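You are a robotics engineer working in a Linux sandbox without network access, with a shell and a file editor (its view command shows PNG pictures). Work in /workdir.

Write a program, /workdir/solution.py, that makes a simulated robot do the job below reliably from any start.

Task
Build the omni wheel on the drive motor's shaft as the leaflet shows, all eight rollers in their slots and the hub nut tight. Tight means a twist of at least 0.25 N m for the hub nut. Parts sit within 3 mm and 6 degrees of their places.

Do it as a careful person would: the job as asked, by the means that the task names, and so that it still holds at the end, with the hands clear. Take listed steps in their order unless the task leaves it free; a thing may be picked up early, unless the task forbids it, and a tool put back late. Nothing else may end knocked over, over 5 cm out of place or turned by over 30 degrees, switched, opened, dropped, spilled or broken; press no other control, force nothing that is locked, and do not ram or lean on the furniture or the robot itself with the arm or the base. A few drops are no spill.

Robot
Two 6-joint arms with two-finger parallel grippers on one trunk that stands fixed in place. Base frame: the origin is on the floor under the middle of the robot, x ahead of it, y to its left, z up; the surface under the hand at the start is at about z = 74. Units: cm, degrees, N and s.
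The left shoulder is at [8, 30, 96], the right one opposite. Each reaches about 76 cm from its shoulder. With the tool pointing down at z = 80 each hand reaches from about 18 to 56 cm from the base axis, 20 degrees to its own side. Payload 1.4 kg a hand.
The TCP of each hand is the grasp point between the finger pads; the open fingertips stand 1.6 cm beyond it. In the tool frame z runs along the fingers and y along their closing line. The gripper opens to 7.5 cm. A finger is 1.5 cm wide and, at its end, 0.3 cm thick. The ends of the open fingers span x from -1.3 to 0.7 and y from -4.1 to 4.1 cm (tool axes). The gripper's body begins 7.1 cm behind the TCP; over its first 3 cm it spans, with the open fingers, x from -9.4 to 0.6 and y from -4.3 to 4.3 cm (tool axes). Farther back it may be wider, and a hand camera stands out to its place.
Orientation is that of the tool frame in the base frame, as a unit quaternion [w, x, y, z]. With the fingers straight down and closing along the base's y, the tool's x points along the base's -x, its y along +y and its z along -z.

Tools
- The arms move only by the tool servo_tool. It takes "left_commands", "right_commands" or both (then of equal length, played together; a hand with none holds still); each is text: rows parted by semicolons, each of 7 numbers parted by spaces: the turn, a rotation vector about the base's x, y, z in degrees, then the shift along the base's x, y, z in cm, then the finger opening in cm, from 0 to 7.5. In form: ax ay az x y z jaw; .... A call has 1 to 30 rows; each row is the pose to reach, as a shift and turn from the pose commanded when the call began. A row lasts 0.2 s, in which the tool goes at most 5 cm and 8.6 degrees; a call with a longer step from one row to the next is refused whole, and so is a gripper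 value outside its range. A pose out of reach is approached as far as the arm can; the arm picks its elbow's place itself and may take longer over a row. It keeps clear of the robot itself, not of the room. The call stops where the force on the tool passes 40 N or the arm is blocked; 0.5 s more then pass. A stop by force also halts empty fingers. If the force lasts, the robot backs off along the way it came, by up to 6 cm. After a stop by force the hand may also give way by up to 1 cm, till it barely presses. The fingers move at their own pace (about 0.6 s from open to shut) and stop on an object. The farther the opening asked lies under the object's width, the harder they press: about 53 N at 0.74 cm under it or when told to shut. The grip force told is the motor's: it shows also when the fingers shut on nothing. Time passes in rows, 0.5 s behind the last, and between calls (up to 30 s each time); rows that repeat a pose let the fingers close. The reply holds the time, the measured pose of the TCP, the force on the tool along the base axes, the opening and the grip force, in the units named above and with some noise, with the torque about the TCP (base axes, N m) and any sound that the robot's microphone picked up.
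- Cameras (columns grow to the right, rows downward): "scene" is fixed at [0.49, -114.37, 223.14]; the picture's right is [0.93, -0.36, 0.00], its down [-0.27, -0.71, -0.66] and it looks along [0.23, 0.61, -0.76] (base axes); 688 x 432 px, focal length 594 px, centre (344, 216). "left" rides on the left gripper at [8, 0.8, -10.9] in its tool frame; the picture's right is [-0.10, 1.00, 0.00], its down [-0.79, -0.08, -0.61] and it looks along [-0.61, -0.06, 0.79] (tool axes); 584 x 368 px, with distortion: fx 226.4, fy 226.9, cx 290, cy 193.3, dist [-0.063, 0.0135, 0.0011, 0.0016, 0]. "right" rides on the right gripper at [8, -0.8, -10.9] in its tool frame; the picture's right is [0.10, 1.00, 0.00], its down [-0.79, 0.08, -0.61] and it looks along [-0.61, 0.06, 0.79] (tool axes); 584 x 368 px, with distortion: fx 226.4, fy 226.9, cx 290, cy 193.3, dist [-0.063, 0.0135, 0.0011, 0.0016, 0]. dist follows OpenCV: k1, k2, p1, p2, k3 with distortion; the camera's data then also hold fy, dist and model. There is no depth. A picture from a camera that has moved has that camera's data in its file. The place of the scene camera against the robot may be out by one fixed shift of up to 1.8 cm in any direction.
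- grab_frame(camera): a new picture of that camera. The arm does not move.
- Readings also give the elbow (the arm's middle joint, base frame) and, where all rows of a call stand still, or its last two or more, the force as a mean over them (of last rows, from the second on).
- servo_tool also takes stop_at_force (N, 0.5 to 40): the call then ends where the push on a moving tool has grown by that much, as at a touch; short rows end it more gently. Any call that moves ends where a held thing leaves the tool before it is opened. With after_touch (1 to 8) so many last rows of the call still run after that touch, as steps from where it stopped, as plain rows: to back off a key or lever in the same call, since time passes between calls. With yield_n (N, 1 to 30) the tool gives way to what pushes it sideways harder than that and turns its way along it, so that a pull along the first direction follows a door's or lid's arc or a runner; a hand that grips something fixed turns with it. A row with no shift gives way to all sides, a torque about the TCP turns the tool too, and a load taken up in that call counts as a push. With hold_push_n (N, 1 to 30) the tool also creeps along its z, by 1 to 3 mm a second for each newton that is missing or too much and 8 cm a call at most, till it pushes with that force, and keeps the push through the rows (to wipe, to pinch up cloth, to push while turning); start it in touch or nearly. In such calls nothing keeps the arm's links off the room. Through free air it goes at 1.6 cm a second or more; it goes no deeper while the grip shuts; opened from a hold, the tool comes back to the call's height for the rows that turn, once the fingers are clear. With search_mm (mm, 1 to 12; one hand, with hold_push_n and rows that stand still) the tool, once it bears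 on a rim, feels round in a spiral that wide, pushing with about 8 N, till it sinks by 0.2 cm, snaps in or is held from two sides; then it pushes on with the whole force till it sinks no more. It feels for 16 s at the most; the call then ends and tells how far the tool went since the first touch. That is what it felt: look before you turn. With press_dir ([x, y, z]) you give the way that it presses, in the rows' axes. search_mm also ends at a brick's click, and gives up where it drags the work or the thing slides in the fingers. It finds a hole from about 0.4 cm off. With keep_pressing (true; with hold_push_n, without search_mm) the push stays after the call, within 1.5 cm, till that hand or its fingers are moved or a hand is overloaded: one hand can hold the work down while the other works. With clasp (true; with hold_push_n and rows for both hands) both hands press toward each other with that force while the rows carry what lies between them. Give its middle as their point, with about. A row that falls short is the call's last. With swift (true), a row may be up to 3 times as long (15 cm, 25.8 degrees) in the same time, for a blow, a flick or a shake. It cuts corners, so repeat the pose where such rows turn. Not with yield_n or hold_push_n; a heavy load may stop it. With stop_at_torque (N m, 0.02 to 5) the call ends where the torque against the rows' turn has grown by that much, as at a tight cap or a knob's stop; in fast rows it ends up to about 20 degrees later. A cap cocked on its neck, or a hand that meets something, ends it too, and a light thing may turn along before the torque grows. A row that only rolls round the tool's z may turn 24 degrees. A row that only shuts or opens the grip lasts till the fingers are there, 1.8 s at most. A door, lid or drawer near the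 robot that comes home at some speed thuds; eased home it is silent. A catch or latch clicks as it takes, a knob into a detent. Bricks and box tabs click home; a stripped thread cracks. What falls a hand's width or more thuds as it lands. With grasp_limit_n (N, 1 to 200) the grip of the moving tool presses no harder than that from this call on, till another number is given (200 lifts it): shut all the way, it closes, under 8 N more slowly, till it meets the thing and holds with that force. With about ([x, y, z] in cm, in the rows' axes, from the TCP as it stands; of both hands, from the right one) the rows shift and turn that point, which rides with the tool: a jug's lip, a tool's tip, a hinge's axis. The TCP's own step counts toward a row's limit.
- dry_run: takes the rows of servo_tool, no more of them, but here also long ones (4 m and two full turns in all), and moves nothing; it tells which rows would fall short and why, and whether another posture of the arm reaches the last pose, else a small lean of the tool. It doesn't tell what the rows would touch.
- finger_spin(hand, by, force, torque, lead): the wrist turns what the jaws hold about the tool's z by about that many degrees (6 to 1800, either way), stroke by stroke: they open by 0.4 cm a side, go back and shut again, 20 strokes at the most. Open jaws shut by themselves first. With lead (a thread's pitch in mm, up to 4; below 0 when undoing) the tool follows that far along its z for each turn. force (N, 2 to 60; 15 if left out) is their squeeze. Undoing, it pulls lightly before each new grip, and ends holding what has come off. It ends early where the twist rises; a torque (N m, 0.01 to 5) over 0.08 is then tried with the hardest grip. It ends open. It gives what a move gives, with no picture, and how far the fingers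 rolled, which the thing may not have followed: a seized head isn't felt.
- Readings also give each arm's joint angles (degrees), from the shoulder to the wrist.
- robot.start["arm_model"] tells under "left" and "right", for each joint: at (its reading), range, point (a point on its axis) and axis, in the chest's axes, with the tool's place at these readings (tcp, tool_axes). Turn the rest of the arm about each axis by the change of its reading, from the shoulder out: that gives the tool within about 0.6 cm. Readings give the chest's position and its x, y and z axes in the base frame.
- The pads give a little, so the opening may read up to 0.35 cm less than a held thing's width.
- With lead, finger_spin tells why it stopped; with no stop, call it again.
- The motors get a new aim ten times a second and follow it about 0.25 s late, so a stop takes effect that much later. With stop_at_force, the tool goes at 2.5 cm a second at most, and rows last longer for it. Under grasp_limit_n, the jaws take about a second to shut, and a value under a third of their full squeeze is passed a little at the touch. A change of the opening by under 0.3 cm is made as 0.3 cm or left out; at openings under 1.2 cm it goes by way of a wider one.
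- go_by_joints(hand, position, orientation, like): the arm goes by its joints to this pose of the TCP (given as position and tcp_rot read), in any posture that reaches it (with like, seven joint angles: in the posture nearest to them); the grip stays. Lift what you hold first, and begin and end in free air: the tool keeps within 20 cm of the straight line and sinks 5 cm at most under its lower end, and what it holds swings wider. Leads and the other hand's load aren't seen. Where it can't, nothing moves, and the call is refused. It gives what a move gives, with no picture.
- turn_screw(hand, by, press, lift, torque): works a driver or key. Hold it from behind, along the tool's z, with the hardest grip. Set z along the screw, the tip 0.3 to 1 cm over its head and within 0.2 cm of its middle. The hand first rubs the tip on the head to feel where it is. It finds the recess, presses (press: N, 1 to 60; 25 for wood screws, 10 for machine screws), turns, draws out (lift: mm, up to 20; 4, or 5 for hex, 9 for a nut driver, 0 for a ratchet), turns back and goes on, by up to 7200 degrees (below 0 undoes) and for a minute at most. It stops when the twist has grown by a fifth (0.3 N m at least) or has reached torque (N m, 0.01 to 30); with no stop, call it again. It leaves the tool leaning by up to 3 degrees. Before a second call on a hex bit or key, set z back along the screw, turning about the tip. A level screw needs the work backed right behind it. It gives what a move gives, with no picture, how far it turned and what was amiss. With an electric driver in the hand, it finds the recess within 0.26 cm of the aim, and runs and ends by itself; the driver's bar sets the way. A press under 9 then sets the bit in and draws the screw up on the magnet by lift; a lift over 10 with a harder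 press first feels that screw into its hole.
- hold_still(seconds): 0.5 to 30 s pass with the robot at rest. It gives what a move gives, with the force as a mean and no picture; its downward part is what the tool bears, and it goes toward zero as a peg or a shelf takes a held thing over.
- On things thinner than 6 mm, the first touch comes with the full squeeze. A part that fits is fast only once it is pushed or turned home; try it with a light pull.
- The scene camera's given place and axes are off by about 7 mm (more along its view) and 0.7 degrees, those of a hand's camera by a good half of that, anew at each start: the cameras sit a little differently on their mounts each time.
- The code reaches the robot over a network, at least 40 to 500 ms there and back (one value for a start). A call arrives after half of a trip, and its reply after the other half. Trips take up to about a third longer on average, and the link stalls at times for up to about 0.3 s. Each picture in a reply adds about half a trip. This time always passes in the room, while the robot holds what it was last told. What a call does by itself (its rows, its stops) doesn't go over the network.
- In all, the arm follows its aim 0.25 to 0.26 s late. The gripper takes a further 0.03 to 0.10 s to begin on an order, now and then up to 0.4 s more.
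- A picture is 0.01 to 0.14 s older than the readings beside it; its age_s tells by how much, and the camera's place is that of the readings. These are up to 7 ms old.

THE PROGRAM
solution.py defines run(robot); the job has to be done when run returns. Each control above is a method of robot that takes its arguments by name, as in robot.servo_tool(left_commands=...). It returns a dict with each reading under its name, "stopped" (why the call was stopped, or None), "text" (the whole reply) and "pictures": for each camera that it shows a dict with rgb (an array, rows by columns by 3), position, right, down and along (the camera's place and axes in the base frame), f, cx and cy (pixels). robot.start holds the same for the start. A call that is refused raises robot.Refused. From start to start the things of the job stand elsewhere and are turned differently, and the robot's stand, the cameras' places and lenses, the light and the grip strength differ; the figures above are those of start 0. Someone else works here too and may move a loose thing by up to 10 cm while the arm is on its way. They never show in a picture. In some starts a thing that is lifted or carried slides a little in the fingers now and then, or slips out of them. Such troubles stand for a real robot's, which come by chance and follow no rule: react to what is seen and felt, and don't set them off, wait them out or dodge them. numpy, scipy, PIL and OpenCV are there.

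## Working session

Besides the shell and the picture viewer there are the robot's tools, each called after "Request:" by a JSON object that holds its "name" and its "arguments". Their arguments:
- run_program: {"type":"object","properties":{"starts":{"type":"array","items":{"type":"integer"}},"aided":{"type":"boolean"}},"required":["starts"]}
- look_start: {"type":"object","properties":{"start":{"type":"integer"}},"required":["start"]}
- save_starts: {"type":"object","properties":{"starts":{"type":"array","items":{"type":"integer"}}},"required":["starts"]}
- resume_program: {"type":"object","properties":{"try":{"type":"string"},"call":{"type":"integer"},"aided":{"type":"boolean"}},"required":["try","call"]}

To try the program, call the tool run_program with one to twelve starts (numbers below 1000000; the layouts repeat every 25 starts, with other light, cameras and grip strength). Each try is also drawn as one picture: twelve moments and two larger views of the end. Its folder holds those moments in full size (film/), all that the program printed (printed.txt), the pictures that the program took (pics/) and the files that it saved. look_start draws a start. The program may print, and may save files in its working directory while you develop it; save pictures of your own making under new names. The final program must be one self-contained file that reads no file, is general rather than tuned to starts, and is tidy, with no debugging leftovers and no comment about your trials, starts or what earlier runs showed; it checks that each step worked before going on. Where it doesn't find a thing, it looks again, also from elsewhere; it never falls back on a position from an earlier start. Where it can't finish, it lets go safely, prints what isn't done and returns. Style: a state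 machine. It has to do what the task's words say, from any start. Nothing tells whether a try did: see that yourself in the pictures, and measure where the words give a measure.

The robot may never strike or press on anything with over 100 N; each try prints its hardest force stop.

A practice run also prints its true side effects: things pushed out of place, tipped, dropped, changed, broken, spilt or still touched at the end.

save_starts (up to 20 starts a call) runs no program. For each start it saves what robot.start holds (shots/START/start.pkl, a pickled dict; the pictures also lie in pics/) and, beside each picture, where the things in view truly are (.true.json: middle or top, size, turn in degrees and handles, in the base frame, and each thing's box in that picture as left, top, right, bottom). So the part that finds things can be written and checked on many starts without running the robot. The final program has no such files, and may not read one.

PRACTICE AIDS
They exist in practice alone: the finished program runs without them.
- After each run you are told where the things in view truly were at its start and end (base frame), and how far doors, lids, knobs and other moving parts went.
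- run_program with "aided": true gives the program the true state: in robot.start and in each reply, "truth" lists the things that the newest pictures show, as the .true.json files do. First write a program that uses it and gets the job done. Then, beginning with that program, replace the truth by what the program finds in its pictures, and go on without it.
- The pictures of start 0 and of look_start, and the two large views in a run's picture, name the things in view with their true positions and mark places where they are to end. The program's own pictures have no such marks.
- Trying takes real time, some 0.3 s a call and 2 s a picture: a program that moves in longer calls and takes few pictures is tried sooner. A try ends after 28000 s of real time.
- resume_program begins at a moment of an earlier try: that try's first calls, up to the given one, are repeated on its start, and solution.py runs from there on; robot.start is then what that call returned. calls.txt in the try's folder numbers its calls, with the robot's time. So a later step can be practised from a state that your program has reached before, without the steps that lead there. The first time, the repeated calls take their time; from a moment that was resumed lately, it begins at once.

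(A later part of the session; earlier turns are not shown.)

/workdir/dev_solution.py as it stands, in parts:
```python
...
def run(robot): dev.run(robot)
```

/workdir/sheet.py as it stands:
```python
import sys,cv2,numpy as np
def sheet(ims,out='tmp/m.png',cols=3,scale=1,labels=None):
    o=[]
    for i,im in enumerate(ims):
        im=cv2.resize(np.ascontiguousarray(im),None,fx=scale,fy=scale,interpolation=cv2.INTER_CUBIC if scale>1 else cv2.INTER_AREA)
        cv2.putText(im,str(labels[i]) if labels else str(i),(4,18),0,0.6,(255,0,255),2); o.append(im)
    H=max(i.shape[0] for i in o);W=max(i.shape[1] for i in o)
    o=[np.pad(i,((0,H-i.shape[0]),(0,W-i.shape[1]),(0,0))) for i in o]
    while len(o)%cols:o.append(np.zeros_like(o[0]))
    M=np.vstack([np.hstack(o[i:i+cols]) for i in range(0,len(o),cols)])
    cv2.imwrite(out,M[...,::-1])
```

```bash
cd /workdir && grep -n -B12 -A14 "SETBACK 117" runs/024_start0/dev.txt | cut -c1-150; grep -n -B9 -A10 "SETBACK 161" runs/024_start0/dev.txt | cut -c1-150; grep -E "job|ENTER|PRESS|SETBACK" runs/024_start0/dev.txt | tr '\n' ' ' | sed 's/ job/\njob/g; s/  */ /g'
```

```text
143- job left roller [66.39 30.10 76.13] -> roller 2 cost 2.1 lean 25 roll 15
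144-FETCH @110 t=228
145-   sweep 111 f[-0.1, -0.8, 0.2] w3.12 tw0.03
146-   sweep 112 f[-2.0, -0.7, 0.1] w3.59 tw0.00
147-   truth [66.5, 30.5, 76.1] yaw -68.0 tilt 15
148-   fit 113 cradle q0.71 n277 e111 b-1.11 [-1.29 -0.27 0.18 -0.33 0.82 -0.19] 
149-   glide 114 f[1.1, -0.2, 0.7] w3.59 tw0.01
150-   truth [66.5, 30.5, 76.1] yaw -68.0 tilt 15
151-   fit 115 cradle q0.57 n245 e5 b-1.50 [0.08 0.25 -0.26 -0.08 -0.41 0.06] x5
152-   glide 116 f[-3.8, -0.5, 0.3] w3.59 tw0.04
153-   truth [66.5, 30.5, 76.1] yaw -68.0 tilt 15
154-   fit 117 cradle q0.49 n220 e3 b-0.28 [0.96 0.85 0.72 0.03 -0.07 -0.22] x5
155:** SETBACK 117 the cradle is not where it was
156-RECOVER @117 t=252
157-   relax 118 f[2.4, 1.2, -0.2] w3.59 tw0.03
158-   glide 119 f[1.0, -0.1, -2.0] w3.59 tw0.03
159-CHOOSE @119 t=256
160-SEARCH @119 t=256
161-   sweep 120 f[0.6, -0.3, 0.0] w3.59 tw-0.02
162-   fit 121 cradle q0.70 n168 e84 b0.36 [0.61 0.46 0.10 0.52 0.03 0.08] 
163-   sweep 122 f[-2.8, -0.2, -0.6] w3.59 tw0.03
164-   fit 123 cradle q0.66 n215 e111 b0.61 [0.51 0.62 0.00 -0.38 -0.00 -0.06] x5
165-CHOOSE @123 t=263
166- job left roller [66.15 30.54 75.90] -> roller 2 cost 2.1 lean 25 roll 15
167-FETCH @123 t=263
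168-   sweep 124 f[-0.6, -0.8, 0.1] w3.59 tw0.04
169-   truth [66.5, 30.5, 76.1] yaw -68.0 tilt 15
219-   sweep 156 f[-2.4, 0.2, 0.6] w3.61 tw0.04
220-   truth [62.0, 28.7, 76.1] yaw -68.0 tilt 15
221-   fit 157 cradle q0.80 n229 e132 b-1.09 [-1.42 -0.70 0.28 -0.25 -0.14 0.20] 
222-   glide 158 f[3.0, -0.8, 0.0] w3.61 tw0.02
223-   truth [62.0, 28.6, 76.1] yaw -68.0 tilt 3
224-   fit 159 cradle q0.74 n240 e111 b-1.28 [-0.20 -0.16 0.24 0.09 0.34 0.15] 
225-   glide 160 f[-1.9, -0.8, -0.6] w3.61 tw0.00
226-   truth [62.0, 28.6, 76.1] yaw -68.0 tilt 3
227-   fit 161 cradle q0.43 n208 e-2 b0.80 [1.65 0.34 0.28 0.99 0.14 -0.22] x5
228:** SETBACK 161 the cradle is not where it was
229-RECOVER @161 t=340
230-   relax 162 f[-1.4, -0.3, 0.1] w3.61 tw-0.03
231-   glide 163 f[-0.8, 0.0, -0.7] w3.61 tw0.00
232-CHOOSE @163 t=345
233-SEARCH @163 t=345
234-   sweep 164 f[0.3, 0.2, -0.5] w3.61 tw-0.02
235-   fit 165 cradle q0.74 n164 e98 b0.04 [0.73 0.50 0.10 0.23 -0.01 -0.08] x2
236-   sweep 166 f[0.5, -0.2, 0.4] w3.61 tw0.01
237-   fit 167 cradle q0.73 n228 e133 b-0.02 [0.39 0.37 -0.39 -0.29 -0.10 -0.03] 
238-CHOOSE @167 t=351

job right slotted half [32.89 1.91 74.00] -> half cost 0.0 lean 15 roll 0 ENTER False ENTER False ENTER True PRESS True 
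job right roller [41.21 -33.09 76.13] -> roller 1 cost 1.3 lean 15 roll 0 ENTER True PRESS True 
job left roller [66.39 30.10 76.13] -> roller 2 cost 2.1 lean 25 roll 15 ** SETBACK 117 the cradle is not where it was 
job left roller [66.15 30.54 75.90] -> roller 2 cost 2.1 lean 25 roll 15 ENTER True PRESS True 
job left roller [61.78 28.59 75.83] -> roller 3 cost 0.3 lean 20 roll 6 ** SETBACK 161 the cradle is not where it was 
job left roller [61.56 28.71 76.05] -> roller 3 cost 0.2 lean 15 roll 6 ENTER True PRESS False ENTER False ENTER True PRESS True 
job left roller [57.19 27.03 75.98] -> roller 5 cost 0.0 lean 15 roll 0 ENTER True PRESS True 
job left roller [52.98 25.23 75.99] -> roller 4 cost 0.0 lean 15 roll 0 ENTER True PRESS True 
job right roller [53.68 -38.04 76.23] -> roller 6 cost 0.0 lean 15 roll 0 ENTER True PRESS True 
job right roller [49.25 -36.71 76.00] -> roller 7 cost 0.0 lean 15 roll 0 ENTER True PRESS False ENTER False ENTER True PRESS True 
job right roller [44.80 -35.02 76.11] -> roller 8 cost 0.0 lean 15 roll 0 ENTER False ENTER False ENTER False ENTER False ENTER False ENTER False ** SETBACK 404 the roller does not go into its seat 
job right roller [35.77 -0.11 75.33] -> roller 8 cost 2.0 lean 15 roll 0 ENTER True PRESS False ENTER True PRESS False ENTER False ENTER True PRESS True 
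job right cover [39.72 -18.84 74.00] -> cover cost 0.0 lean 15 roll 0 ENTER False ENTER False ENTER True PRESS True 
job right hub nut [56.04 -16.58 74.00] -> nut cost 0.1 lean 20 roll 0 ENTER False ENTER True PRESS True 
```

```bash
cd /workdir && cat > tmp/o.py <<'E'
import sys,glob; sys.path.insert(0,'/workdir')
import cv2
from sheet import sheet
ims=[];labels=[]
for a in sys.argv[1:]:
    if '_' in a: run='/workdir/runs/'+a; continue
    ims.append(cv2.imread('%s/v%04d.jpg'%(run,int(a)))[...,::-1][:,200:1000]); labels.append(run[-9:]+' '+a)
sheet(ims,out='/workdir/tmp/m.png',cols=2 if len(ims)<5 else 3,scale=1 if len(ims)<3 else .75 if len(ims)<5 else .62,labels=labels)
E
python3 tmp/o.py 024_start2 303 024_start0 117 161 024_start1 216
```

```text
(no output)
```

View /workdir/tmp/m.png

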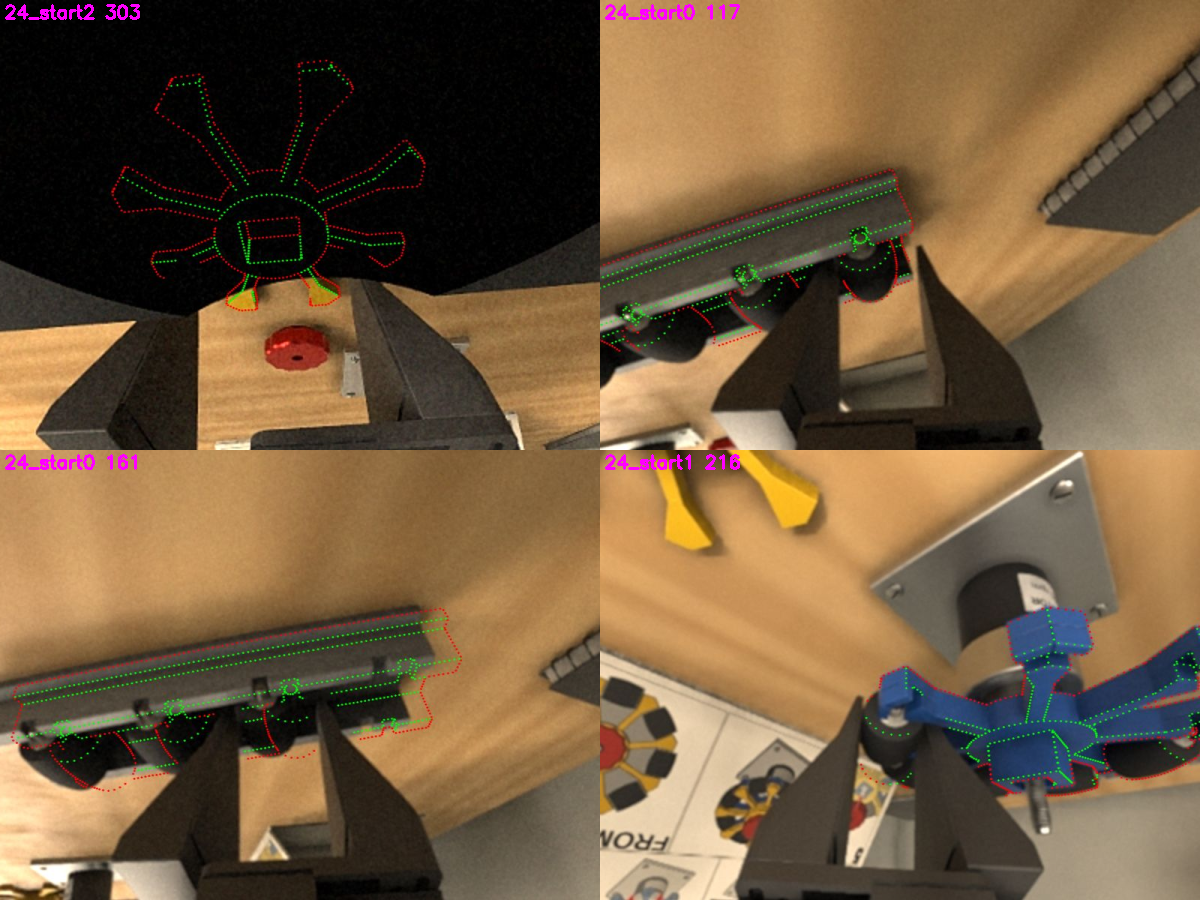

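```bash
cd /workdir && ls && wc -l src/*.py && cat src/a_head.py src/b_shapes.py
```

```text
__pycache__
build.sh
dbg.py
dev.py
dev_solution.py
kin.py
old
omni.py
pics
runs
sheet.py
shots
solution.py
src
start0
tmp
v0000.jpg
vis.py
  107 src/a_head.py
  178 src/b_shapes.py
  242 src/c_view.py
  225 src/d_arm.py
  213 src/e_bench.py
  238 src/f_plan.py
  430 src/g_task.py
 1633 total
"""Builds the omni wheel on the motor shaft: slotted half, eight rollers, cover, hub nut.

Everything is found with the hand cameras by fitting the parts' outlines to the pictures.
A survey calibrates both arms; every grasp and insertion is then corrected from a close look.
Units are cm, degrees and newtons; poses are 4x4 matrices, often stacked in arrays.
"""
from collections import Counter
from dataclasses import dataclass
from functools import cached_property
from itertools import islice, product

import cv2
import numpy as np
from scipy.ndimage import gaussian_filter1d
from scipy.optimize import least_squares, linear_sum_assignment
from scipy.spatial import ConvexHull
from scipy.spatial.transform import Rotation

TABLE = 74.0
BENCH = np.array([[21.0, -54.0], [73.0, 64.0]])   # the part of the table top that is searched


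class Setback(Exception):
    """A step did not work; the state machine looks at things afresh and goes on."""


# ---------------------------------------------------------------- rigid geometry

def rot(axis, degrees):
    """Turn about axis 0, 1 or 2."""
    a = np.radians(degrees)
    T = np.tile(np.eye(4), np.shape(a) + (1, 1))
    i, j = (axis + 1) % 3, (axis + 2) % 3
    T[..., i, i] = T[..., j, j] = np.cos(a)
    T[..., j, i] = np.sin(a)
    T[..., i, j] = -np.sin(a)
    return T


def shift(x, y=0.0, z=0.0):
    v = np.stack(np.broadcast_arrays(x, y, z), -1)
    T = np.tile(np.eye(4), v.shape[:-1] + (1, 1))
    T[..., :3, 3] = v
    return T


def frame(R, p):
    T = shift(*p)
    T[:3, :3] = R
    return T


def inv(T):
    return np.linalg.inv(T)


def carry(T, points):
    """The points (n x 3) of a frame, as seen from outside it."""
    return np.asarray(points, float) @ np.swapaxes(T[..., :3, :3], -1, -2) + (
        T[..., None, :3, 3] if np.ndim(points) > 1 else T[..., :3, 3])


def norm(v):
    return np.linalg.norm(v, axis=-1)


def unit(v):
    return v / np.maximum(norm(v), 1e-9)[..., None]


def gap(A, B):
    """Turn vector and shift that take pose B to pose A."""
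    R = A[..., :3, :3] @ np.swapaxes(B[..., :3, :3], -1, -2)
    turn = Rotation.from_matrix(R.reshape(-1, 3, 3)).as_rotvec(degrees=True)
    return np.concatenate([turn.reshape(R.shape[:-1]), A[..., :3, 3] - B[..., :3, 3]], -1)


def nudge(T, step):
    """The inverse of gap: pose T turned about its own origin and shifted."""
    R = Rotation.from_rotvec(np.array(step[:3], float), degrees=True).as_matrix()
    return frame(R @ T[:3, :3], T[:3, 3] + step[3:6])


def heading(T):
    return np.degrees(np.arctan2(T[..., 1, 0], T[..., 0, 0]))


def tilt(T):
    return np.degrees(np.arccos(np.clip(T[..., 2, 2], -1, 1)))


def level(T, height):
    """Pose T set upright at the given height."""
    return shift(T[0, 3], T[1, 3], height) @ rot(2, heading(T))


def unrolled(T):
    """Pose T turned about its x till its y is level."""
    return T @ rot(0, np.degrees(np.arctan2(-T[2, 1], T[2, 2])))


def wrap(angle, period=360.0):
    return (angle + period / 2) % period - period / 2


UP = np.array([0, 0, 1.0])
DOWN = rot(1, 180.0)      # the tool pointing down


# ---------------------------------------------------------------- shapes of the things

WOOD, BLUE, YELLOW, RED, GREY, DARK, STEEL = range(7)
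COLOURS = np.array([[150, 112, 68], [25, 55, 115], [150, 120, 14], [130, 20, 17],
                    [105, 105, 107], [40, 40, 40], [125, 125, 125]], float)


class Shape:
    """A union of convex solids, each with a colour, and sample points along its edges."""

    def __init__(self, name, solids, period=360.0):
        self.name, self.period = name, period      # it looks the same after a turn by the period
        self.corners = [np.asarray(corners, float) for corners, _ in solids]
        self.colours = np.array([colour for _, colour in solids])
        self.middles = np.array([c.mean(0) for c in self.corners])
        self.radii = np.array([norm(c - m).max() for c, m in zip(self.corners, self.middles)])
        self.low, self.high = np.vstack(self.corners).min(0), np.vstack(self.corners).max(0)
        self.radius = norm(np.vstack(self.corners)).max()
        self.planes, samples = [], []
        for corners in self.corners:
            hull = ConvexHull(corners)
            faces = hull.equations
            self.planes.append(faces[np.unique(faces.round(4) + 0.0, axis=0, return_index=True)[1]])
            for i, j in product(range(len(faces)), range(3)):
                other = hull.neighbors[i, j]
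                if other > i and faces[i, :3] @ faces[other, :3] < 0.99995:
                    a, b = corners[np.delete(hull.simplices[i], j)]
                    length = norm(b - a)
                    count = max(1, round(length / 0.2))
                    samples += [(*a + (b - a) * (k + 0.5) / count, *(b - a) / length, *faces[i, :3],
                                 *faces[other, :3], length / count) for k in range(count)]
        self.edges = self.real_edges(np.array(samples))

    def real_edges(self, edges):
        """Drops the samples on seams between the solids."""
        point, along, first, second = (edges[:, None, k:k + 3] for k in (0, 3, 6, 9))
        angle = (np.arange(16)[:, None] + 0.37) * np.pi / 8
        ring = point + 0.012 * (np.cos(angle) * first + np.sin(angle) * np.cross(along, first))
        filled = (self.distance(ring.reshape(-1, 3), 0.01) < 1e-4).reshape(-1, 16).sum(1)
        smooth = (first * second).sum((1, 2)) > 0.9
        return edges[np.where(smooth, filled <= 8, (filled <= 7) | ((filled >= 10) & (filled <= 14)))]

    def distance(self, points, reach):
        """A lower bound of the points' signed distance from the shape, good up to reach."""
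        result = np.ones(len(points)) * reach
        near = np.flatnonzero(np.maximum(self.low - points, points - self.high).max(1) < reach)
        for planes, middle, radius in zip(self.planes, self.middles, self.radii):
            i = near[norm(points[near] - middle) < radius + np.maximum(result[near], 0)]
            result[i] = np.minimum(result[i], (points[i] @ planes[:, :3].T + planes[:, 3]).max(1))
        return result

    def cast(self, origin, rays):
        """Depth, colour and surface normal where rays from the origin first meet the shape."""
        depth, colour, normal = np.full(len(rays), np.inf), np.full(len(rays), WOOD), np.zeros_like(rays)
        offset = self.middles - origin
        near = (offset ** 2).sum(1) - (rays @ offset.T) ** 2 < self.radii ** 2
        for k in np.flatnonzero(near.any(0)):
            i, planes = np.flatnonzero(near[:, k]), self.planes[k]
            slope = rays[i] @ planes[:, :3].T + 1e-12
            reach = -(planes[:, :3] @ origin + planes[:, 3]) / slope
            entries = np.where(slope < 0, reach, -np.inf)
            enter, leave = entries.max(1), np.where(slope > 0, reach, np.inf).min(1)
            hit = (enter > 0) & (enter < leave) & (enter < depth[i])
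            i = i[hit]
            depth[i], colour[i], normal[i] = enter[hit], self.colours[k], planes[entries[hit].argmax(1), :3]
        return depth, colour, normal


def prism(outline, bottom, top):
    return np.array([[x, y, z] for z in (bottom, top) for x, y in outline], float)


def box(x0, x1, y0, y1, bottom, top):
    return prism([(x0, y0), (x1, y0), (x1, y1), (x0, y1)], bottom, top)


def lathe(*profile, sides=32):
    angles = np.arange(sides) * 2 * np.pi / sides
    return np.array([[r * np.cos(a), r * np.sin(a), z] for r, z in profile for a in angles])


def around(solids, count, colour):
    return [(carry(rot(2, 360 * k / count), solid), colour) for k in range(count) for solid in solids]


def wheel_solids(colour, hole, hub, spoke, heads):
    """A hub with a square hole and eight spokes; heads lists the steps of their ends: from, to, height."""
    arc = [(2.61 * np.cos(a), 2.61 * np.sin(a)) for a in np.linspace(-np.pi / 4, np.pi / 4, 11)]
    slope = np.tan(np.pi / 8)
    arms = [carry(rot(2, 22.5), box(2.5, 5.6, -0.3, 0.3, 0, spoke))]
    arms += [prism([(a, 1.7), (b, 1.7), (b, b * slope), (a, a * slope)], 0, height) * [1, side, 1]
             for a, b, height in heads for side in (1, -1)]
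    return around([prism([(hole, -hole), *arc, (hole, hole)], 0, hub)], 4, colour) + around(arms, 8, colour)


def cradle_solids():
    notches = [-9] + [y + d for y in CRADLE_SEATS[:, 1, 3] for d in (-0.32, 0.32)] + [9]
    wall = [box(1.7, 2.49, -9, 9, 0.6, 1.92)]
    wall += [box(1.7, 2.49, a, b, 1.92, 2.32) for a, b in zip(notches[::2], notches[1::2])]
    return [(box(-3.01, 3.01, -9, 9, 0, 0.6), GREY)] + around(wall, 2, GREY)


def roller_solids():
    barrel = lathe(*[(1.3 - 0.17 * f * f, 1.55 * f) for f in np.linspace(-1, 1, 7)], sides=24)
    solids = [(barrel, DARK), (lathe((0.65, -1.66), (0.65, 1.66), sides=16), STEEL),
              (lathe((0.25, -2.15), (0.25, 2.15), sides=16), STEEL)]
    return [(corners[:, [2, 0, 1]], colour) for corners, colour in solids]


def nut_solids():
    angles = np.radians(7.5 * np.arange(-2, 3))
    lobe = np.c_[np.cos(angles), np.sin(angles)]
    wedges = [prism([(0.41, 0.11), (0.41, -0.11), *lobe * (np.c_[[2.22, 2.31, 2.4, 2.31, 2.22]] - bevel)],
                    0.55, NUT_HEIGHT - 0.1 + bevel) for bevel in (0, 0.1)]
    return around([np.vstack(wedges)], 12, RED) + [(lathe((1.65, 0), (1.65, 0.55)), RED)]


def finger_solids(side):
    sections = [[(x, side * y, z) for x in (back, front) for y in (0.024, 0.024 + thickness)]
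                for z, back, front, thickness in FINGER_SECTIONS]
    return [(np.array(a + b), DARK) for a, b in zip(sections, sections[1:])]


COLLAR, SQUARE_TOP, STUD_TOP = 7.8, 10.38, 12.68      # heights on the motor
HUB, BOSS_TOP, COVER_HEIGHT, NUT_HEIGHT = 1.17, 2.8, 1.76, 1.75
FINGER_SECTIONS = np.array([(1.6, -0.67, 0.636, 0.277), (-0.8, -2.37, 0.566, 0.712), (-5.3, -5.14, 0.765, 2.37)])
CRADLE_SEATS = shift(0, (np.arange(4) - 1.5) * 4.6, 2.13)
SLOTS = rot(2, 45.0 * np.arange(8)) @ shift(6.0, 0, 0.85) @ rot(2, 90.0)     # a roller's axis is its x

MOTOR = Shape('motor', [
    (box(-4.93, 4.93, -4.93, 4.93, 0, 0.8), GREY), (lathe((2.44, 0.8), (2.44, 4.58)), DARK),
    (lathe((2.7, 4.58), (2.7, 6.6)), STEEL), (lathe((1.77, 6.6), (1.77, COLLAR)), STEEL),
    (np.vstack([box(-0.7, 0.7, -0.7, 0.7, COLLAR, SQUARE_TOP - 0.15),
                box(-0.56, 0.56, -0.56, 0.56, COLLAR, SQUARE_TOP)]), STEEL),
    (lathe((0.4, SQUARE_TOP), (0.4, STUD_TOP - 0.12), (0.29, STUD_TOP), sides=20), STEEL)], 90)
HALF = Shape('slotted half', [
    *wheel_solids(BLUE, 0.715, HUB, 1.12, [(4.59, 5.72, 1.12), (5.72, 6.29, 0.6), (6.29, 6.65, 1.12)]),
    *around([prism([(0.715, -0.715), (1.3, -1.3), (1.3, 1.3), (0.715, 0.715)], HUB, BOSS_TOP)], 4, BLUE)], 90)
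COVER = Shape('cover', wheel_solids(YELLOW, 1.32, COVER_HEIGHT, 0.78, [(4.59, 6.65, 0.78)]), 90)
NUT = Shape('hub nut', nut_solids(), 30)
ROLLER = Shape('roller', roller_solids(), 180)
CRADLE = Shape('cradle', cradle_solids(), 180)
FINGERS = [Shape('finger', finger_solids(side)) for side in (1, -1)]
PALM = box(-9.4, 1.8, -7.2, 7.2, -11.0, -5.0)


class Thing:
    """A shape at a pose."""

    def __init__(self, shape, pose):
        self.shape, self.pose = shape, pose
        self.grip = None        # its pose in the tool's frame while it is held
        self.cradle = None      # the cradle that a roller lies in

    @property
    def place(self):
        return self.pose[:3, 3]

    @property
    def table_height(self):
        """The height of its origin when it lies level on the table."""
        return TABLE - self.shape.low[2]

    def moved(self, motion):
        return Thing(self.shape, motion @ self.pose)


def cast(things, origin, rays):
    """Depth, colour and surface normal of what the rays meet first."""
    depth, colour, normal = np.full(len(rays), np.inf), np.full(len(rays), WOOD), np.zeros_like(rays)
    for thing in things:
        R = thing.pose[:3, :3]
        d, c, n = thing.shape.cast((origin - thing.place) @ R, rays @ R)
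        first = d < depth
        depth[first], colour[first], normal[first] = d[first], c[first], n[first] @ R.T
    return depth, colour, normal
```

```bash
cd /workdir && cat src/c_view.py src/d_arm.py
```

```text
# ---------------------------------------------------------------- pictures

def contrast_table():
    """For each pair of colours, the mix of channels that steps up by one from the second to the first."""
    table = np.zeros((len(COLOURS), len(COLOURS), 3))
    for (i, inner), (o, outer) in product(enumerate(COLOURS), repeat=2):
        kept, dropped = (outer, inner) if i == DARK else (inner, outer)
        mix = kept - unit(dropped) * (kept @ unit(dropped))     # blind to shadows on the dropped colour
        if norm(mix) < 10:
            mix = np.ones(3) * ((i == DARK) != (o == DARK))
        if mix.any():
            table[i, o] = mix / (mix @ (inner - outer)) * (inner + outer).sum() / 2
    return table


CONTRAST = contrast_table()


class View:
    """A hand camera's picture with its lens and its pose."""

    def __init__(self, picture, gain=1.0):
        self.rgb = (picture['rgb'] * gain).astype(np.float32)
        self.size = np.array(self.rgb.shape[1::-1])
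        self.focal = np.array([picture['f'], picture.get('fy', picture['f'])])
        self.centre = np.array([picture['cx'], picture['cy']])
        self.dist = np.array(picture.get('dist', np.zeros(5)), float)
        axes = np.array([picture['right'], picture['down'], picture['along']]).T
        self.pose = frame(Rotation.from_matrix(axes).as_matrix(), picture['position'])
        self.hidden = np.zeros(self.rgb.shape[:2], bool)      # covered by the hand and what it holds

    @property
    def eye(self):
        return self.pose[:3, 3]

    def project(self, points):
        X = (points - self.eye) @ self.pose[:3, :3]
        xy = X[..., :2] / np.maximum(X[..., 2:], 0.3)
        x, y = np.moveaxis(xy / np.maximum(norm(xy)[..., None] / 2.5, 1), -1, 0)
        k1, k2, p1, p2 = self.dist[:4]
        r2 = x * x + y * y
        g = 1 + k1 * r2 + k2 * r2 * r2
        return np.stack([x * g + 2 * p1 * x * y + p2 * (r2 + 2 * x * x),
                         y * g + p1 * (r2 + 2 * y * y) + 2 * p2 * x * y], -1) * self.focal + self.centre

    def rays(self, pixels):
        K = np.array([[self.focal[0], 0, self.centre[0]], [0, self.focal[1], self.centre[1]], [0, 0, 1]])
        xy = cv2.undistortPoints(np.array(pixels, float).reshape(-1, 1, 2), K, self.dist).reshape(-1, 2)
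        return unit(np.c_[xy, np.ones(len(xy))]) @ self.pose[:3, :3].T

    def ground(self, pixels, height):
        """Where the pixels' rays meet a level plane."""
        rays = self.rays(pixels)
        return self.eye + rays * ((height - self.eye[2]) / np.minimum(rays[:, 2], -1e-3))[:, None]

    def open_at(self, pixels, hidden=None):
        """Which pixels lie in the picture and are not covered."""
        u, v = np.moveaxis(np.clip(pixels.round(), 0, self.size - 1).astype(int), -1, 0)
        inside = ((pixels > 2) & (pixels < self.size - 3)).all(-1)
        return inside & ~(self.hidden if hidden is None else hidden)[v, u]

    def outline(self, things, solids=()):
        mask = np.zeros(self.rgb.shape[:2], np.uint8)
        for corners in [carry(t.pose, c) for t in things for c in t.shape.corners] + list(solids):
            hull = cv2.convexHull((self.project(corners) * 8).round().astype(np.int32))
            cv2.fillConvexPoly(mask, hull, 1, shift=3)
        return mask

    @cached_property
    def hues(self):
        """Each pixel's nearest colour regardless of brightness; all colourless ones count as grey."""
        rgb = cv2.GaussianBlur(self.rgb, (0, 0), 0.7) + 0.5
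        known = COLOURS[:DARK] / COLOURS[:DARK].sum(1, keepdims=True)
        hues = ((known ** 2).sum(1) - 2 * (rgb / rgb.sum(2, keepdims=True)) @ known.T).argmin(2)
        return np.where((hues == WOOD) & (rgb.mean(2) < 28), GREY, hues)

    def blobs(self, colour, least, most, known):
        """Table points of the patches of a colour, other than on known things, with an area (cm2) in the range."""
        alike = (GREY, DARK, STEEL) if colour == GREY else (colour,)
        taken = self.outline([], [carry(t.pose, corners) for t in known
                                  for corners, c in zip(t.shape.corners, t.shape.colours) if c in alike])
        mask = (self.hues == min(colour, GREY)) & ~self.hidden & (cv2.dilate(taken, np.ones((5, 5))) == 0)
        if colour == DARK:
            mask &= cv2.GaussianBlur(self.rgb.mean(2), (0, 0), 0.7) < 62
        mask = cv2.morphologyEx(mask.astype(np.uint8), cv2.MORPH_OPEN if colour == DARK else cv2.MORPH_CLOSE,
                                np.ones((3, 3)))
        count, labels, stats, _ = cv2.connectedComponentsWithStats(mask)
        for k in 1 + np.flatnonzero(stats[1:count, cv2.CC_STAT_AREA] > 30):
            pixels = np.argwhere(labels == k)[:, ::-1]
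            middle = pixels.mean(0)
            a, b, c = self.ground(middle + [[0, 0], [1, 0], [0, 1]], TABLE + 1)
            area = len(pixels) * norm(np.cross(b - a, c - a))
            if least < area < most and (a[:2] > BENCH[0]).all() and (a[:2] < BENCH[1]).all():
                yield a

    def match(self, shape, pose, turns, reach):
        """Slides the shape's outline over the table; gives the best score (up to 1) and its pose."""
        colour = min(shape.colours[0], GREY)
        pad = reach + 1
        layers = [np.pad(np.where(self.hidden, 0.5, self.hues == c).astype(np.float32), pad, constant_values=0.5)
                  for c in (colour, WOOD)]
        best = (-1.0, pose)
        for T in pose @ rot(2, np.asarray(turns, float)):
            body = self.outline([Thing(shape, T)])
            grown = cv2.dilate(body, np.ones((11, 11)))
            ring = grown - cv2.dilate(body, np.ones((5, 5)))
            if body.sum() < 20 or ring.sum() < 20:
                continue
            u, v, w, h = cv2.boundingRect(grown)
            window = np.s_[v + pad - reach:v + h + pad + reach, u + pad - reach:u + w + pad + reach]
            scores = sum(cv2.matchTemplate(layer[window], (mask[v:v + h, u:u + w] / mask.sum()).astype(np.float32),
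                                           cv2.TM_CCORR) for layer, mask in zip(layers, (body, ring))) - 1
            _, score, _, offset = cv2.minMaxLoc(scores)
            if score > best[0]:
                middle = np.array([u + w / 2, v + h / 2])
                start, end = self.ground([middle, middle + offset - reach], T[2, 3] + 0.5)
                best = (score, shift(*(end - start)) @ T)
        return best


class Fit:
    """Moves a rigid group of things till their edges lie on those of a picture.

    The first thing starts at the prior pose and is held to it by the covariance sigma of turn and shift.
    seen is how much edge should show, quality the share of it that was found.
    """

    def __init__(self, view, group, others, prior, sigma, ranges=(12, 8, 5, 3, 2, 2), hidden=None):
        self.view, self.group, self.others, self.shape = view, group, others, group[0].shape
        self.hidden = view.hidden if hidden is None else hidden
        self.pose, self.bias = prior, 0.0       # the bias is how far all edges seem pushed outward
        self.quality = self.evidence = self.seen = 0.0
        self.information = np.zeros((6, 6))
        stiffness = np.diag([0.0] * 6 + [6.0])
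        stiffness[:6, :6] = inv(sigma)
        for k, reach in enumerate(ranges):
            if k in (0, len(ranges) - 2) and not self.sample_edges():
                return
            target, strength = self.measure(reach)
            for _ in range(3):
                miss, J = self.linearise(target)
                weight = self.share * np.minimum(strength / 0.2, 1) / ((0.35 * reach) ** 2 + (1.4 * miss) ** 2)
                H = J.T @ (J * weight[:, None])
                pull = J.T @ (weight * miss) + stiffness @ np.r_[gap(self.pose, prior), self.bias]
                step = -np.linalg.solve(H + stiffness, pull)
                self.pose, self.bias = nudge(self.pose, step), self.bias + step[6]
        self.information = H[:6, :6] - np.outer(H[6, :6], H[6, :6]) / (H[6, 6] + stiffness[6, 6])
        found = self.share * (strength > 0) * (np.abs(miss) < 1.0)
        self.seen = self.share[self.signed].sum()
        self.quality = found[self.signed].sum() / max(self.seen, 4.0)
        self.evidence = (found * np.minimum(strength / 0.1, 1) - 0.4 * self.share).sum()

    @property
    def motion(self):
        return self.pose @ inv(self.group[0].pose)

    def adopt(self, things):
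        """Moves the things as the fit has moved its group."""
        motion = self.motion
        for thing in things:
            thing.pose = motion @ thing.pose

    def sample_edges(self):
        """Lists the edge points that should show, with their outward normals and colours."""
        view = self.view
        group = [thing.moved(self.motion) for thing in self.group]
        edges = np.vstack([np.c_[carry(t.pose, t.shape.edges[:, :3]),
                                 (t.shape.edges[:, 3:12].reshape(-1, 3) @ t.pose[:3, :3].T).reshape(-1, 9),
                                 t.shape.edges[:, 12]] for t in group])
        sight = edges[:, :3] - view.eye
        first, second = (edges[:, 6:9] * sight).sum(1) < 0, (edges[:, 9:12] * sight).sum(1) < 0
        smooth = (edges[:, 6:9] * edges[:, 9:12]).sum(1) > 0.9
        keep = np.where(smooth, first != second, first | second)
        keep &= view.open_at(view.project(edges[:, :3]), self.hidden)
        if keep.sum() < 8:
            return False
        edges, sight = edges[keep], sight[keep]
        pixels = view.project(edges[:, :3])
        along = view.project(edges[:, :3] + edges[:, 3:6] * edges[:, 12:]) - pixels
        normal = unit(along[:, ::-1] * [1, -1])
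        rays = view.rays(pixels + np.array([-1.6, -0.25, 0.25, 1.6])[:, None, None] * normal)
        depth, colour, facing = cast(group + self.others, view.eye, rays)
        depth, colour, facing = np.minimum(depth, 1e3).reshape(4, -1), colour.reshape(4, -1), facing.reshape(4, -1, 3)
        flip = depth[2] < depth[1]
        inner, outer = np.where(flip, colour[[2, 1]], colour[[1, 2]])
        shows = (inner != outer) | ((facing[1] * facing[2]).sum(1) < 0.8) | (np.abs(depth[1] - depth[2]) > 0.8)
        keep = (shows & (colour[0] == colour[1]) & (colour[2] == colour[3]) & (inner != WOOD)
                & (np.abs(depth[1:3].min(0) - norm(sight)) < 0.6))
        self.points = carry(inv(self.pose), edges[keep, :3])
        self.normal = np.where(flip[:, None], -normal, normal)[keep]
        self.mix = CONTRAST[inner[keep], outer[keep]]
        self.signed = self.mix.any(1)
        self.share = np.minimum(norm(along[keep]) / 4, 1)
        return keep.sum() >= 8

    def measure(self, reach):
        """Seeks each edge along its normal; gives the pixels found and their strength, zero for none."""
        pixels = self.view.project(carry(self.pose, self.points))
        offsets = np.arange(-reach - 2, reach + 2.01, 0.5)
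        track = pixels[:, None] + offsets[:, None] * self.normal[:, None]
        across = self.normal[:, None, ::-1] * [1, -1]
        rgb = sum(cv2.remap(self.view.rgb, (track + k * across).astype(np.float32), None, cv2.INTER_LINEAR)
                  for k in (-1, 0, 1)) / 3
        light = rgb.sum(2) + 15
        contrast = (rgb * self.mix[:, None]).sum(2) / light.mean(1, keepdims=True)
        signal = np.where(self.signed[:, None], contrast, np.log(light))
        slope = -2 * gaussian_filter1d(signal, 1.2, axis=1, order=1)
        slope = np.where(self.signed[:, None], slope, np.abs(slope) * (reach <= 2))
        peak = (slope > 0.04) & (slope >= np.roll(slope, 1, 1)) & (slope >= np.roll(slope, -1, 1))
        score = slope * np.exp(-0.5 * (offsets / reach) ** 2) * peak * self.view.open_at(track, self.hidden)
        best = score[:, 4:-4].argmax(1) + 4
        a, b, c = (slope[np.arange(len(best)), best + k] for k in (-1, 0, 1))
        good = score[np.arange(len(best)), best] > 0
        offset = offsets[best] + good * 0.25 * (a - c) / np.minimum(a - 2 * b + c, -1e-6)
        return pixels + offset[:, None] * self.normal, b * good

    def linearise(self, target):
        points = carry(self.pose, self.points)
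        arm = points - self.pose[:3, 3]
        moves = [np.cross(np.radians(e), arm) for e in np.eye(3)] + list(np.eye(3))
        pixels = self.view.project(points)
        J = [((self.view.project(points + 0.01 * move) - pixels) * self.normal).sum(1) / 0.01 for move in moves]
        miss = ((pixels - target) * self.normal).sum(1) + self.bias * self.signed
        return miss, np.stack(J + [1.0 * self.signed], 1)


def best_fit(view, group, others, priors, sigma, enough, **options):
    """The best of the fits from several poses; one whose quality is enough ends the search."""
    fits = []
    for prior in priors:
        fits.append(Fit(view, group, others, prior, sigma, **options))
        if fits[-1].quality > enough:
            return fits[-1]
    return max(fits, key=lambda fit: fit.evidence)


def spread(turn, move, pose=np.eye(4)):
    """Covariance from the spreads of turn and shift along the axes of a pose."""
    A = np.kron(np.eye(2), pose[:3, :3])
    return A @ np.diag(np.r_[np.ones(3) * turn, np.ones(3) * move] ** 2) @ A.T


# ---------------------------------------------------------------- arms

class Arm:
    """One arm: its kinematics, the error of its readings, and moves that allow for friction."""

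    UPPER, FORE, WRIST = 26.4, np.hypot(24.5, 6.0), 7.4
    BEND = np.degrees(np.arctan2(6.0, 24.5))
    WRIST_TO_TCP = shift(4.4, 0, 16.63)
    LOW = np.array([-100.0, -40.0, 27.0, -86.0, -80.0, -115.0])
    HIGH = np.array([100.0, 100.0, 160.0, 86.0, 80.0, 115.0])
    BACKLASH = np.array([0.17, 0, 0, 0.12, 0.12, 0.12])       # how far a link trails its motor
    FRICTION = np.array([0.45, 1.25, 0.52, 0.72, 0.72, 0.72])   # how far a link trails its aim
    STIFFNESS = np.radians([80.0, 80.0, 80.0, 10.0, 10.0, 10.0])   # N m for each degree
    LEVER = np.array([0.9, 0.9, 0.6, 0.4, 0.3, 0.15])         # cm at the tool for each degree

    def __init__(self, robot, name):
        self.robot, self.name = robot, name
        self.side = 1 if name == 'left' else -1
        self.base = np.array([6.0, 30.0 * self.side, 96.0])
        self.error = np.zeros(12)             # offsets of the joints, the base and the tool
        self.sag, self.friction = np.array([0, -0.2, 0, 0, 0, 0]), self.FRICTION
        self.held, self.held_width = None, 0.0
        self.gain = np.ones(3)
        self.q = self.aim = self.backward(self.read_pose(robot.start))
        self.jaw = 7.5
        self.take_readings(robot.start)
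        self.given_mount = inv(self.read_pose(robot.start)) @ View(robot.start['pictures'][name]).pose
        self.mount = self.given_mount

    def forward(self, q):
        a = np.moveaxis(q, -1, 0)
        return (shift(*self.base) @ rot(2, a[0]) @ shift(2.0) @ rot(1, a[1]) @ shift(0, 0, self.UPPER)
                @ rot(1, a[2] - self.BEND) @ shift(0, 0, self.FORE) @ rot(1, a[3] + self.BEND)
                @ shift(0, 0, self.WRIST) @ DOWN @ rot(0, a[4]) @ rot(2, a[5]) @ DOWN @ self.WRIST_TO_TCP)

    def backward(self, T):
        """Joint angles for a pose; a pose out of reach gives an elbow beyond its limit."""
        T = T @ inv(self.WRIST_TO_TCP)
        x, y, z = np.moveaxis(T[..., :3, 3] - self.base, -1, 0)
        azimuth = np.arctan2(y, x)
        M = rot(2, -np.degrees(azimuth)) @ T @ DOWN
        pitch = np.arctan2(M[..., 0, 2], M[..., 2, 2])
        r, z = np.hypot(x, y) - 2 + self.WRIST * np.sin(pitch), z + self.WRIST * np.cos(pitch)
        c = (r * r + z * z - self.UPPER ** 2 - self.FORE ** 2) / (2 * self.UPPER * self.FORE)
        e = np.arccos(np.clip(c, -1, 1))
        shoulder = np.arctan2(r, z) - np.arctan2(self.FORE * np.sin(e), self.UPPER + self.FORE * np.cos(e))
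        elbow = e + np.radians(self.BEND)
        return np.degrees(np.stack([azimuth, shoulder, elbow, np.pi + pitch - shoulder - elbow,
                                    np.arcsin(np.clip(-M[..., 1, 2], -1, 1)),
                                    np.arctan2(M[..., 1, 0], M[..., 1, 1])], -1))

    def true_pose(self, q, error=None):
        e = self.error if error is None else error
        return shift(*e[6:9]) @ self.forward(q + e[:6]) @ shift(*e[9:])

    def joints(self, T):
        """The readings at which the tool truly has pose T."""
        e = self.error
        return self.backward(shift(*-e[6:9]) @ T @ shift(*-e[9:])) - e[:6]

    def room(self, q):
        """Degrees left to the nearest joint limit."""
        return np.minimum(q - self.LOW, self.HIGH - q).min(-1)

    @property
    def pose(self):
        return self.true_pose(self.q)

    def read_pose(self, reply):
        w, x, y, z = reply[self.name + '_tcp_rot']
        return frame(Rotation.from_quat([x, y, z, w]).as_matrix(), reply[self.name + '_position'])

    def take_readings(self, reply):
        self.motors = self.backward(self.read_pose(reply))
        self.q = np.clip(self.q, self.motors - self.BACKLASH, self.motors + self.BACKLASH)
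        self.width, self.twist = reply[self.name + '_width'], reply[self.name + '_torque'][2]
        if self.held:
            self.held.pose = self.pose @ self.held.grip

    @property
    def slipped(self):
        return self.held is not None and self.width < self.held_width - 0.8

    def play(self, aims, rest=0, **options):
        """Sends joint aims as rows, then rests on the last; tells whether all of them ran."""
        aims = list(aims) + [aims[-1]] * rest
        for first in range(0, len(aims), 30):
            batch = np.array(aims[first:first + 30])
            rows = gap(self.forward(batch), self.forward(self.aim))
            text = ';'.join(' '.join('%.3f' % v for v in (*row, self.jaw)) for row in rows)
            reply = self.robot.servo_tool(**{self.name + '_commands': text}, **options)
            self.take_readings(reply)
            self.aim = self.motors if reply['stopped'] else batch[-1]
            if self.slipped:
                raise Setback('the %s slipped out of the fingers' % self.held.shape.name)
            if reply['stopped']:
                return False
        return True

    def between(self, start, end, stride):
        """Joint aims from start to end, no more than stride cm apart."""
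        poses = self.forward(np.linspace(start, end, 9))
        steps = gap(poses[1:], poses[:-1])
        count = 8 * max(norm(steps[:, 3:]).max() / stride, norm(steps[:, :3]).max() / min(2.5 * stride, 7.5))
        return list(np.linspace(start, end, int(count) + 2)[1:])

    def lead(self, start, end):
        """The aim that brings the joints from start to rest at end."""
        return end + self.sag + self.friction * np.clip((end - start) * self.LEVER / 0.02, -1, 1)

    def sweep(self, waypoints, rest=3):
        """Runs through the waypoints without feedback."""
        aims, legs = [self.aim], list(zip([self.q] + waypoints, waypoints))
        for start, end in legs:
            aims += self.between(aims[-1], self.lead(start, end), 3.5)
        if not self.play(aims[1:], rest):
            raise Setback('the %s arm was stopped on its way' % self.name)
        for start, end in legs:
            self.q = np.where(np.abs(end - start) > 0.8, self.motors - np.sign(end - start) * self.BACKLASH, self.q)

    def glide(self, T):
        """Goes straight to a nearby pose in free air, learning how far the joints stay off their aims."""
        goal = self.joints(T)
        if self.room(goal) < -1:
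            raise Setback('the %s arm cannot reach there' % self.name)
        way = np.sign(goal - self.q) * (np.abs(goal - self.q) > 0.25)
        aim = np.where(way != 0, goal + self.sag + way * self.friction, self.aim)
        if not self.play(self.between(self.aim, aim, 0.8), 3):
            raise Setback('the %s arm was stopped on its way' % self.name)
        short = np.clip(goal - self.q, -0.5, 0.5)
        self.sag = np.clip(self.sag + 0.15 * short * (way != 0), -1, 1)
        self.friction = np.clip(self.friction + 0.15 * short * way, 0.4 * self.FRICTION, 2 * self.FRICTION)

    def jacobian(self, point):
        """Shift of a point of the tool for one degree of each joint."""
        return 100 * (carry(self.true_pose(self.q + 0.01 * np.eye(6)), point) - carry(self.pose, point))

    def give(self, point, force):
        """How far the aims must lead the joints to bear on a point of the tool with a force."""
        return np.degrees(self.jacobian(point)) @ force / 100 / self.STIFFNESS

    def trim(self, point, goal, tolerance, slack):
        """Creeps with the finest joints till a point of the tool is at the goal, its height within slack."""
        fine = [0, 2, 3]
        for _ in range(6):
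            miss = goal - carry(self.pose, point)
            miss[2] -= np.clip(miss[2], -slack, slack)
            if norm(miss) < tolerance:
                return
            J, want = self.jacobian(point)[fine], np.zeros(6)
            want[fine] = np.linalg.solve(J @ J.T + 0.002 * np.eye(3), J @ miss)
            way, size = np.sign(want), np.minimum(np.abs(want), 1.0)
            stuck = np.maximum(self.friction - way * (self.aim - self.q - self.sag), 0)
            self.play([self.aim + way * np.minimum(3 * size, 0.8 * stuck + 0.7 * size)], 2)

    def bear(self, point, steps):
        """Goes through steps of a tool pose and a force, with which a point of the tool bears on what it meets."""
        aims, q = [self.aim], self.q
        for T, force in steps:
            goal, push = self.joints(T), self.give(point, force)
            aim = goal + self.sag + push + self.friction * np.clip((goal - q) / 0.15 + push / 0.3, -1, 1)
            aims, q = aims + self.between(aims[-1], aim, 0.45) + [aim] * 3, goal
        self.play(aims[1:])

    def relax(self):
        """Takes all push off whatever the tool touches."""
        self.play(self.between(self.aim, self.q + self.sag, 0.6), 1)

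    def shut(self, force=200):
        self.jaw = 0.0
        self.play([self.aim], 2, grasp_limit_n=force)

    def hold(self, part, grip):
        self.held, self.held_width, part.grip, part.cradle = part, self.width, grip, None

    def let_go(self, opening):
        if self.held:
            self.held.grip = None
        self.held, self.jaw = None, opening
        self.play([self.aim], 2)

    def snap(self):
        view = View(self.robot.grab_frame(camera=self.name)['pictures'][self.name], self.gain)
        view.arm, view.q, view.width = self, self.q, self.width
        return self.place_view(view)

    def place_view(self, view):
        """Gives a picture the camera's true pose and marks what the hand covers."""
        tool = self.true_pose(view.q)
        view.pose = tool @ self.mount
        view.fingers = [Thing(shape, tool @ shift(0, side * view.width / 2)) for shape, side in zip(FINGERS, (1, -1))]
        view.palm = view.outline([], [carry(tool, PALM)]) > 0
        view.hand = cv2.dilate(view.outline(view.fingers) | view.palm, np.ones((5, 5))) > 0
        view.hidden = cv2.dilate(view.outline([self.held] if self.held else []), np.ones((5, 5))) > 0
        view.hidden |= cv2.dilate(view.hand.astype(np.uint8), np.ones((3, 3))) > 0
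        return view

    def calibrate_camera(self, views):
        """Sets the white balance by the table top and the camera's place on the hand by its fingers."""
        pixels = np.mgrid[10:views[0].size[0] - 10:8, 10:views[0].size[1] - 10:8].reshape(2, -1).T
        wood = []
        for view in views:
            spot = view.ground(pixels, TABLE)[:, :2]
            u, v = pixels[view.open_at(pixels) & ((spot > BENCH[0] + 5) & (spot < BENCH[1] - 5)).all(1)].T
            wood.append(view.rgb[v, u])
        wood = np.vstack(wood)
        light = wood.sum(1, keepdims=True) + 1
        gain = COLOURS[WOOD] / np.median(wood / light, 0) / np.median(light)
        self.gain = self.gain * gain
        for view in views:
            view.rgb *= gain.astype(np.float32)
        for ranges in ((16, 10, 6, 3, 2.1), (4, 3, 2.1, 2.1)):
            shifts, weights = [], []
            for view in views:
                tool = self.true_pose(view.q)
                base = cv2.dilate(view.palm.astype(np.uint8), np.ones((21, 21))) > 0
                fit = Fit(view, view.fingers, [], view.fingers[0].pose, spread(0.1, 0.5), ranges, base)
                shifts.append(carry(inv(tool) @ fit.motion @ tool, [0, 0, 0.5]) - [0, 0, 0.5])
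                weights.append(fit.quality)
            good = np.array(weights) >= np.median(weights)
            self.mount = shift(*-np.median(np.array(shifts)[good], 0)) @ self.mount
            for view in views:
                self.place_view(view)
```

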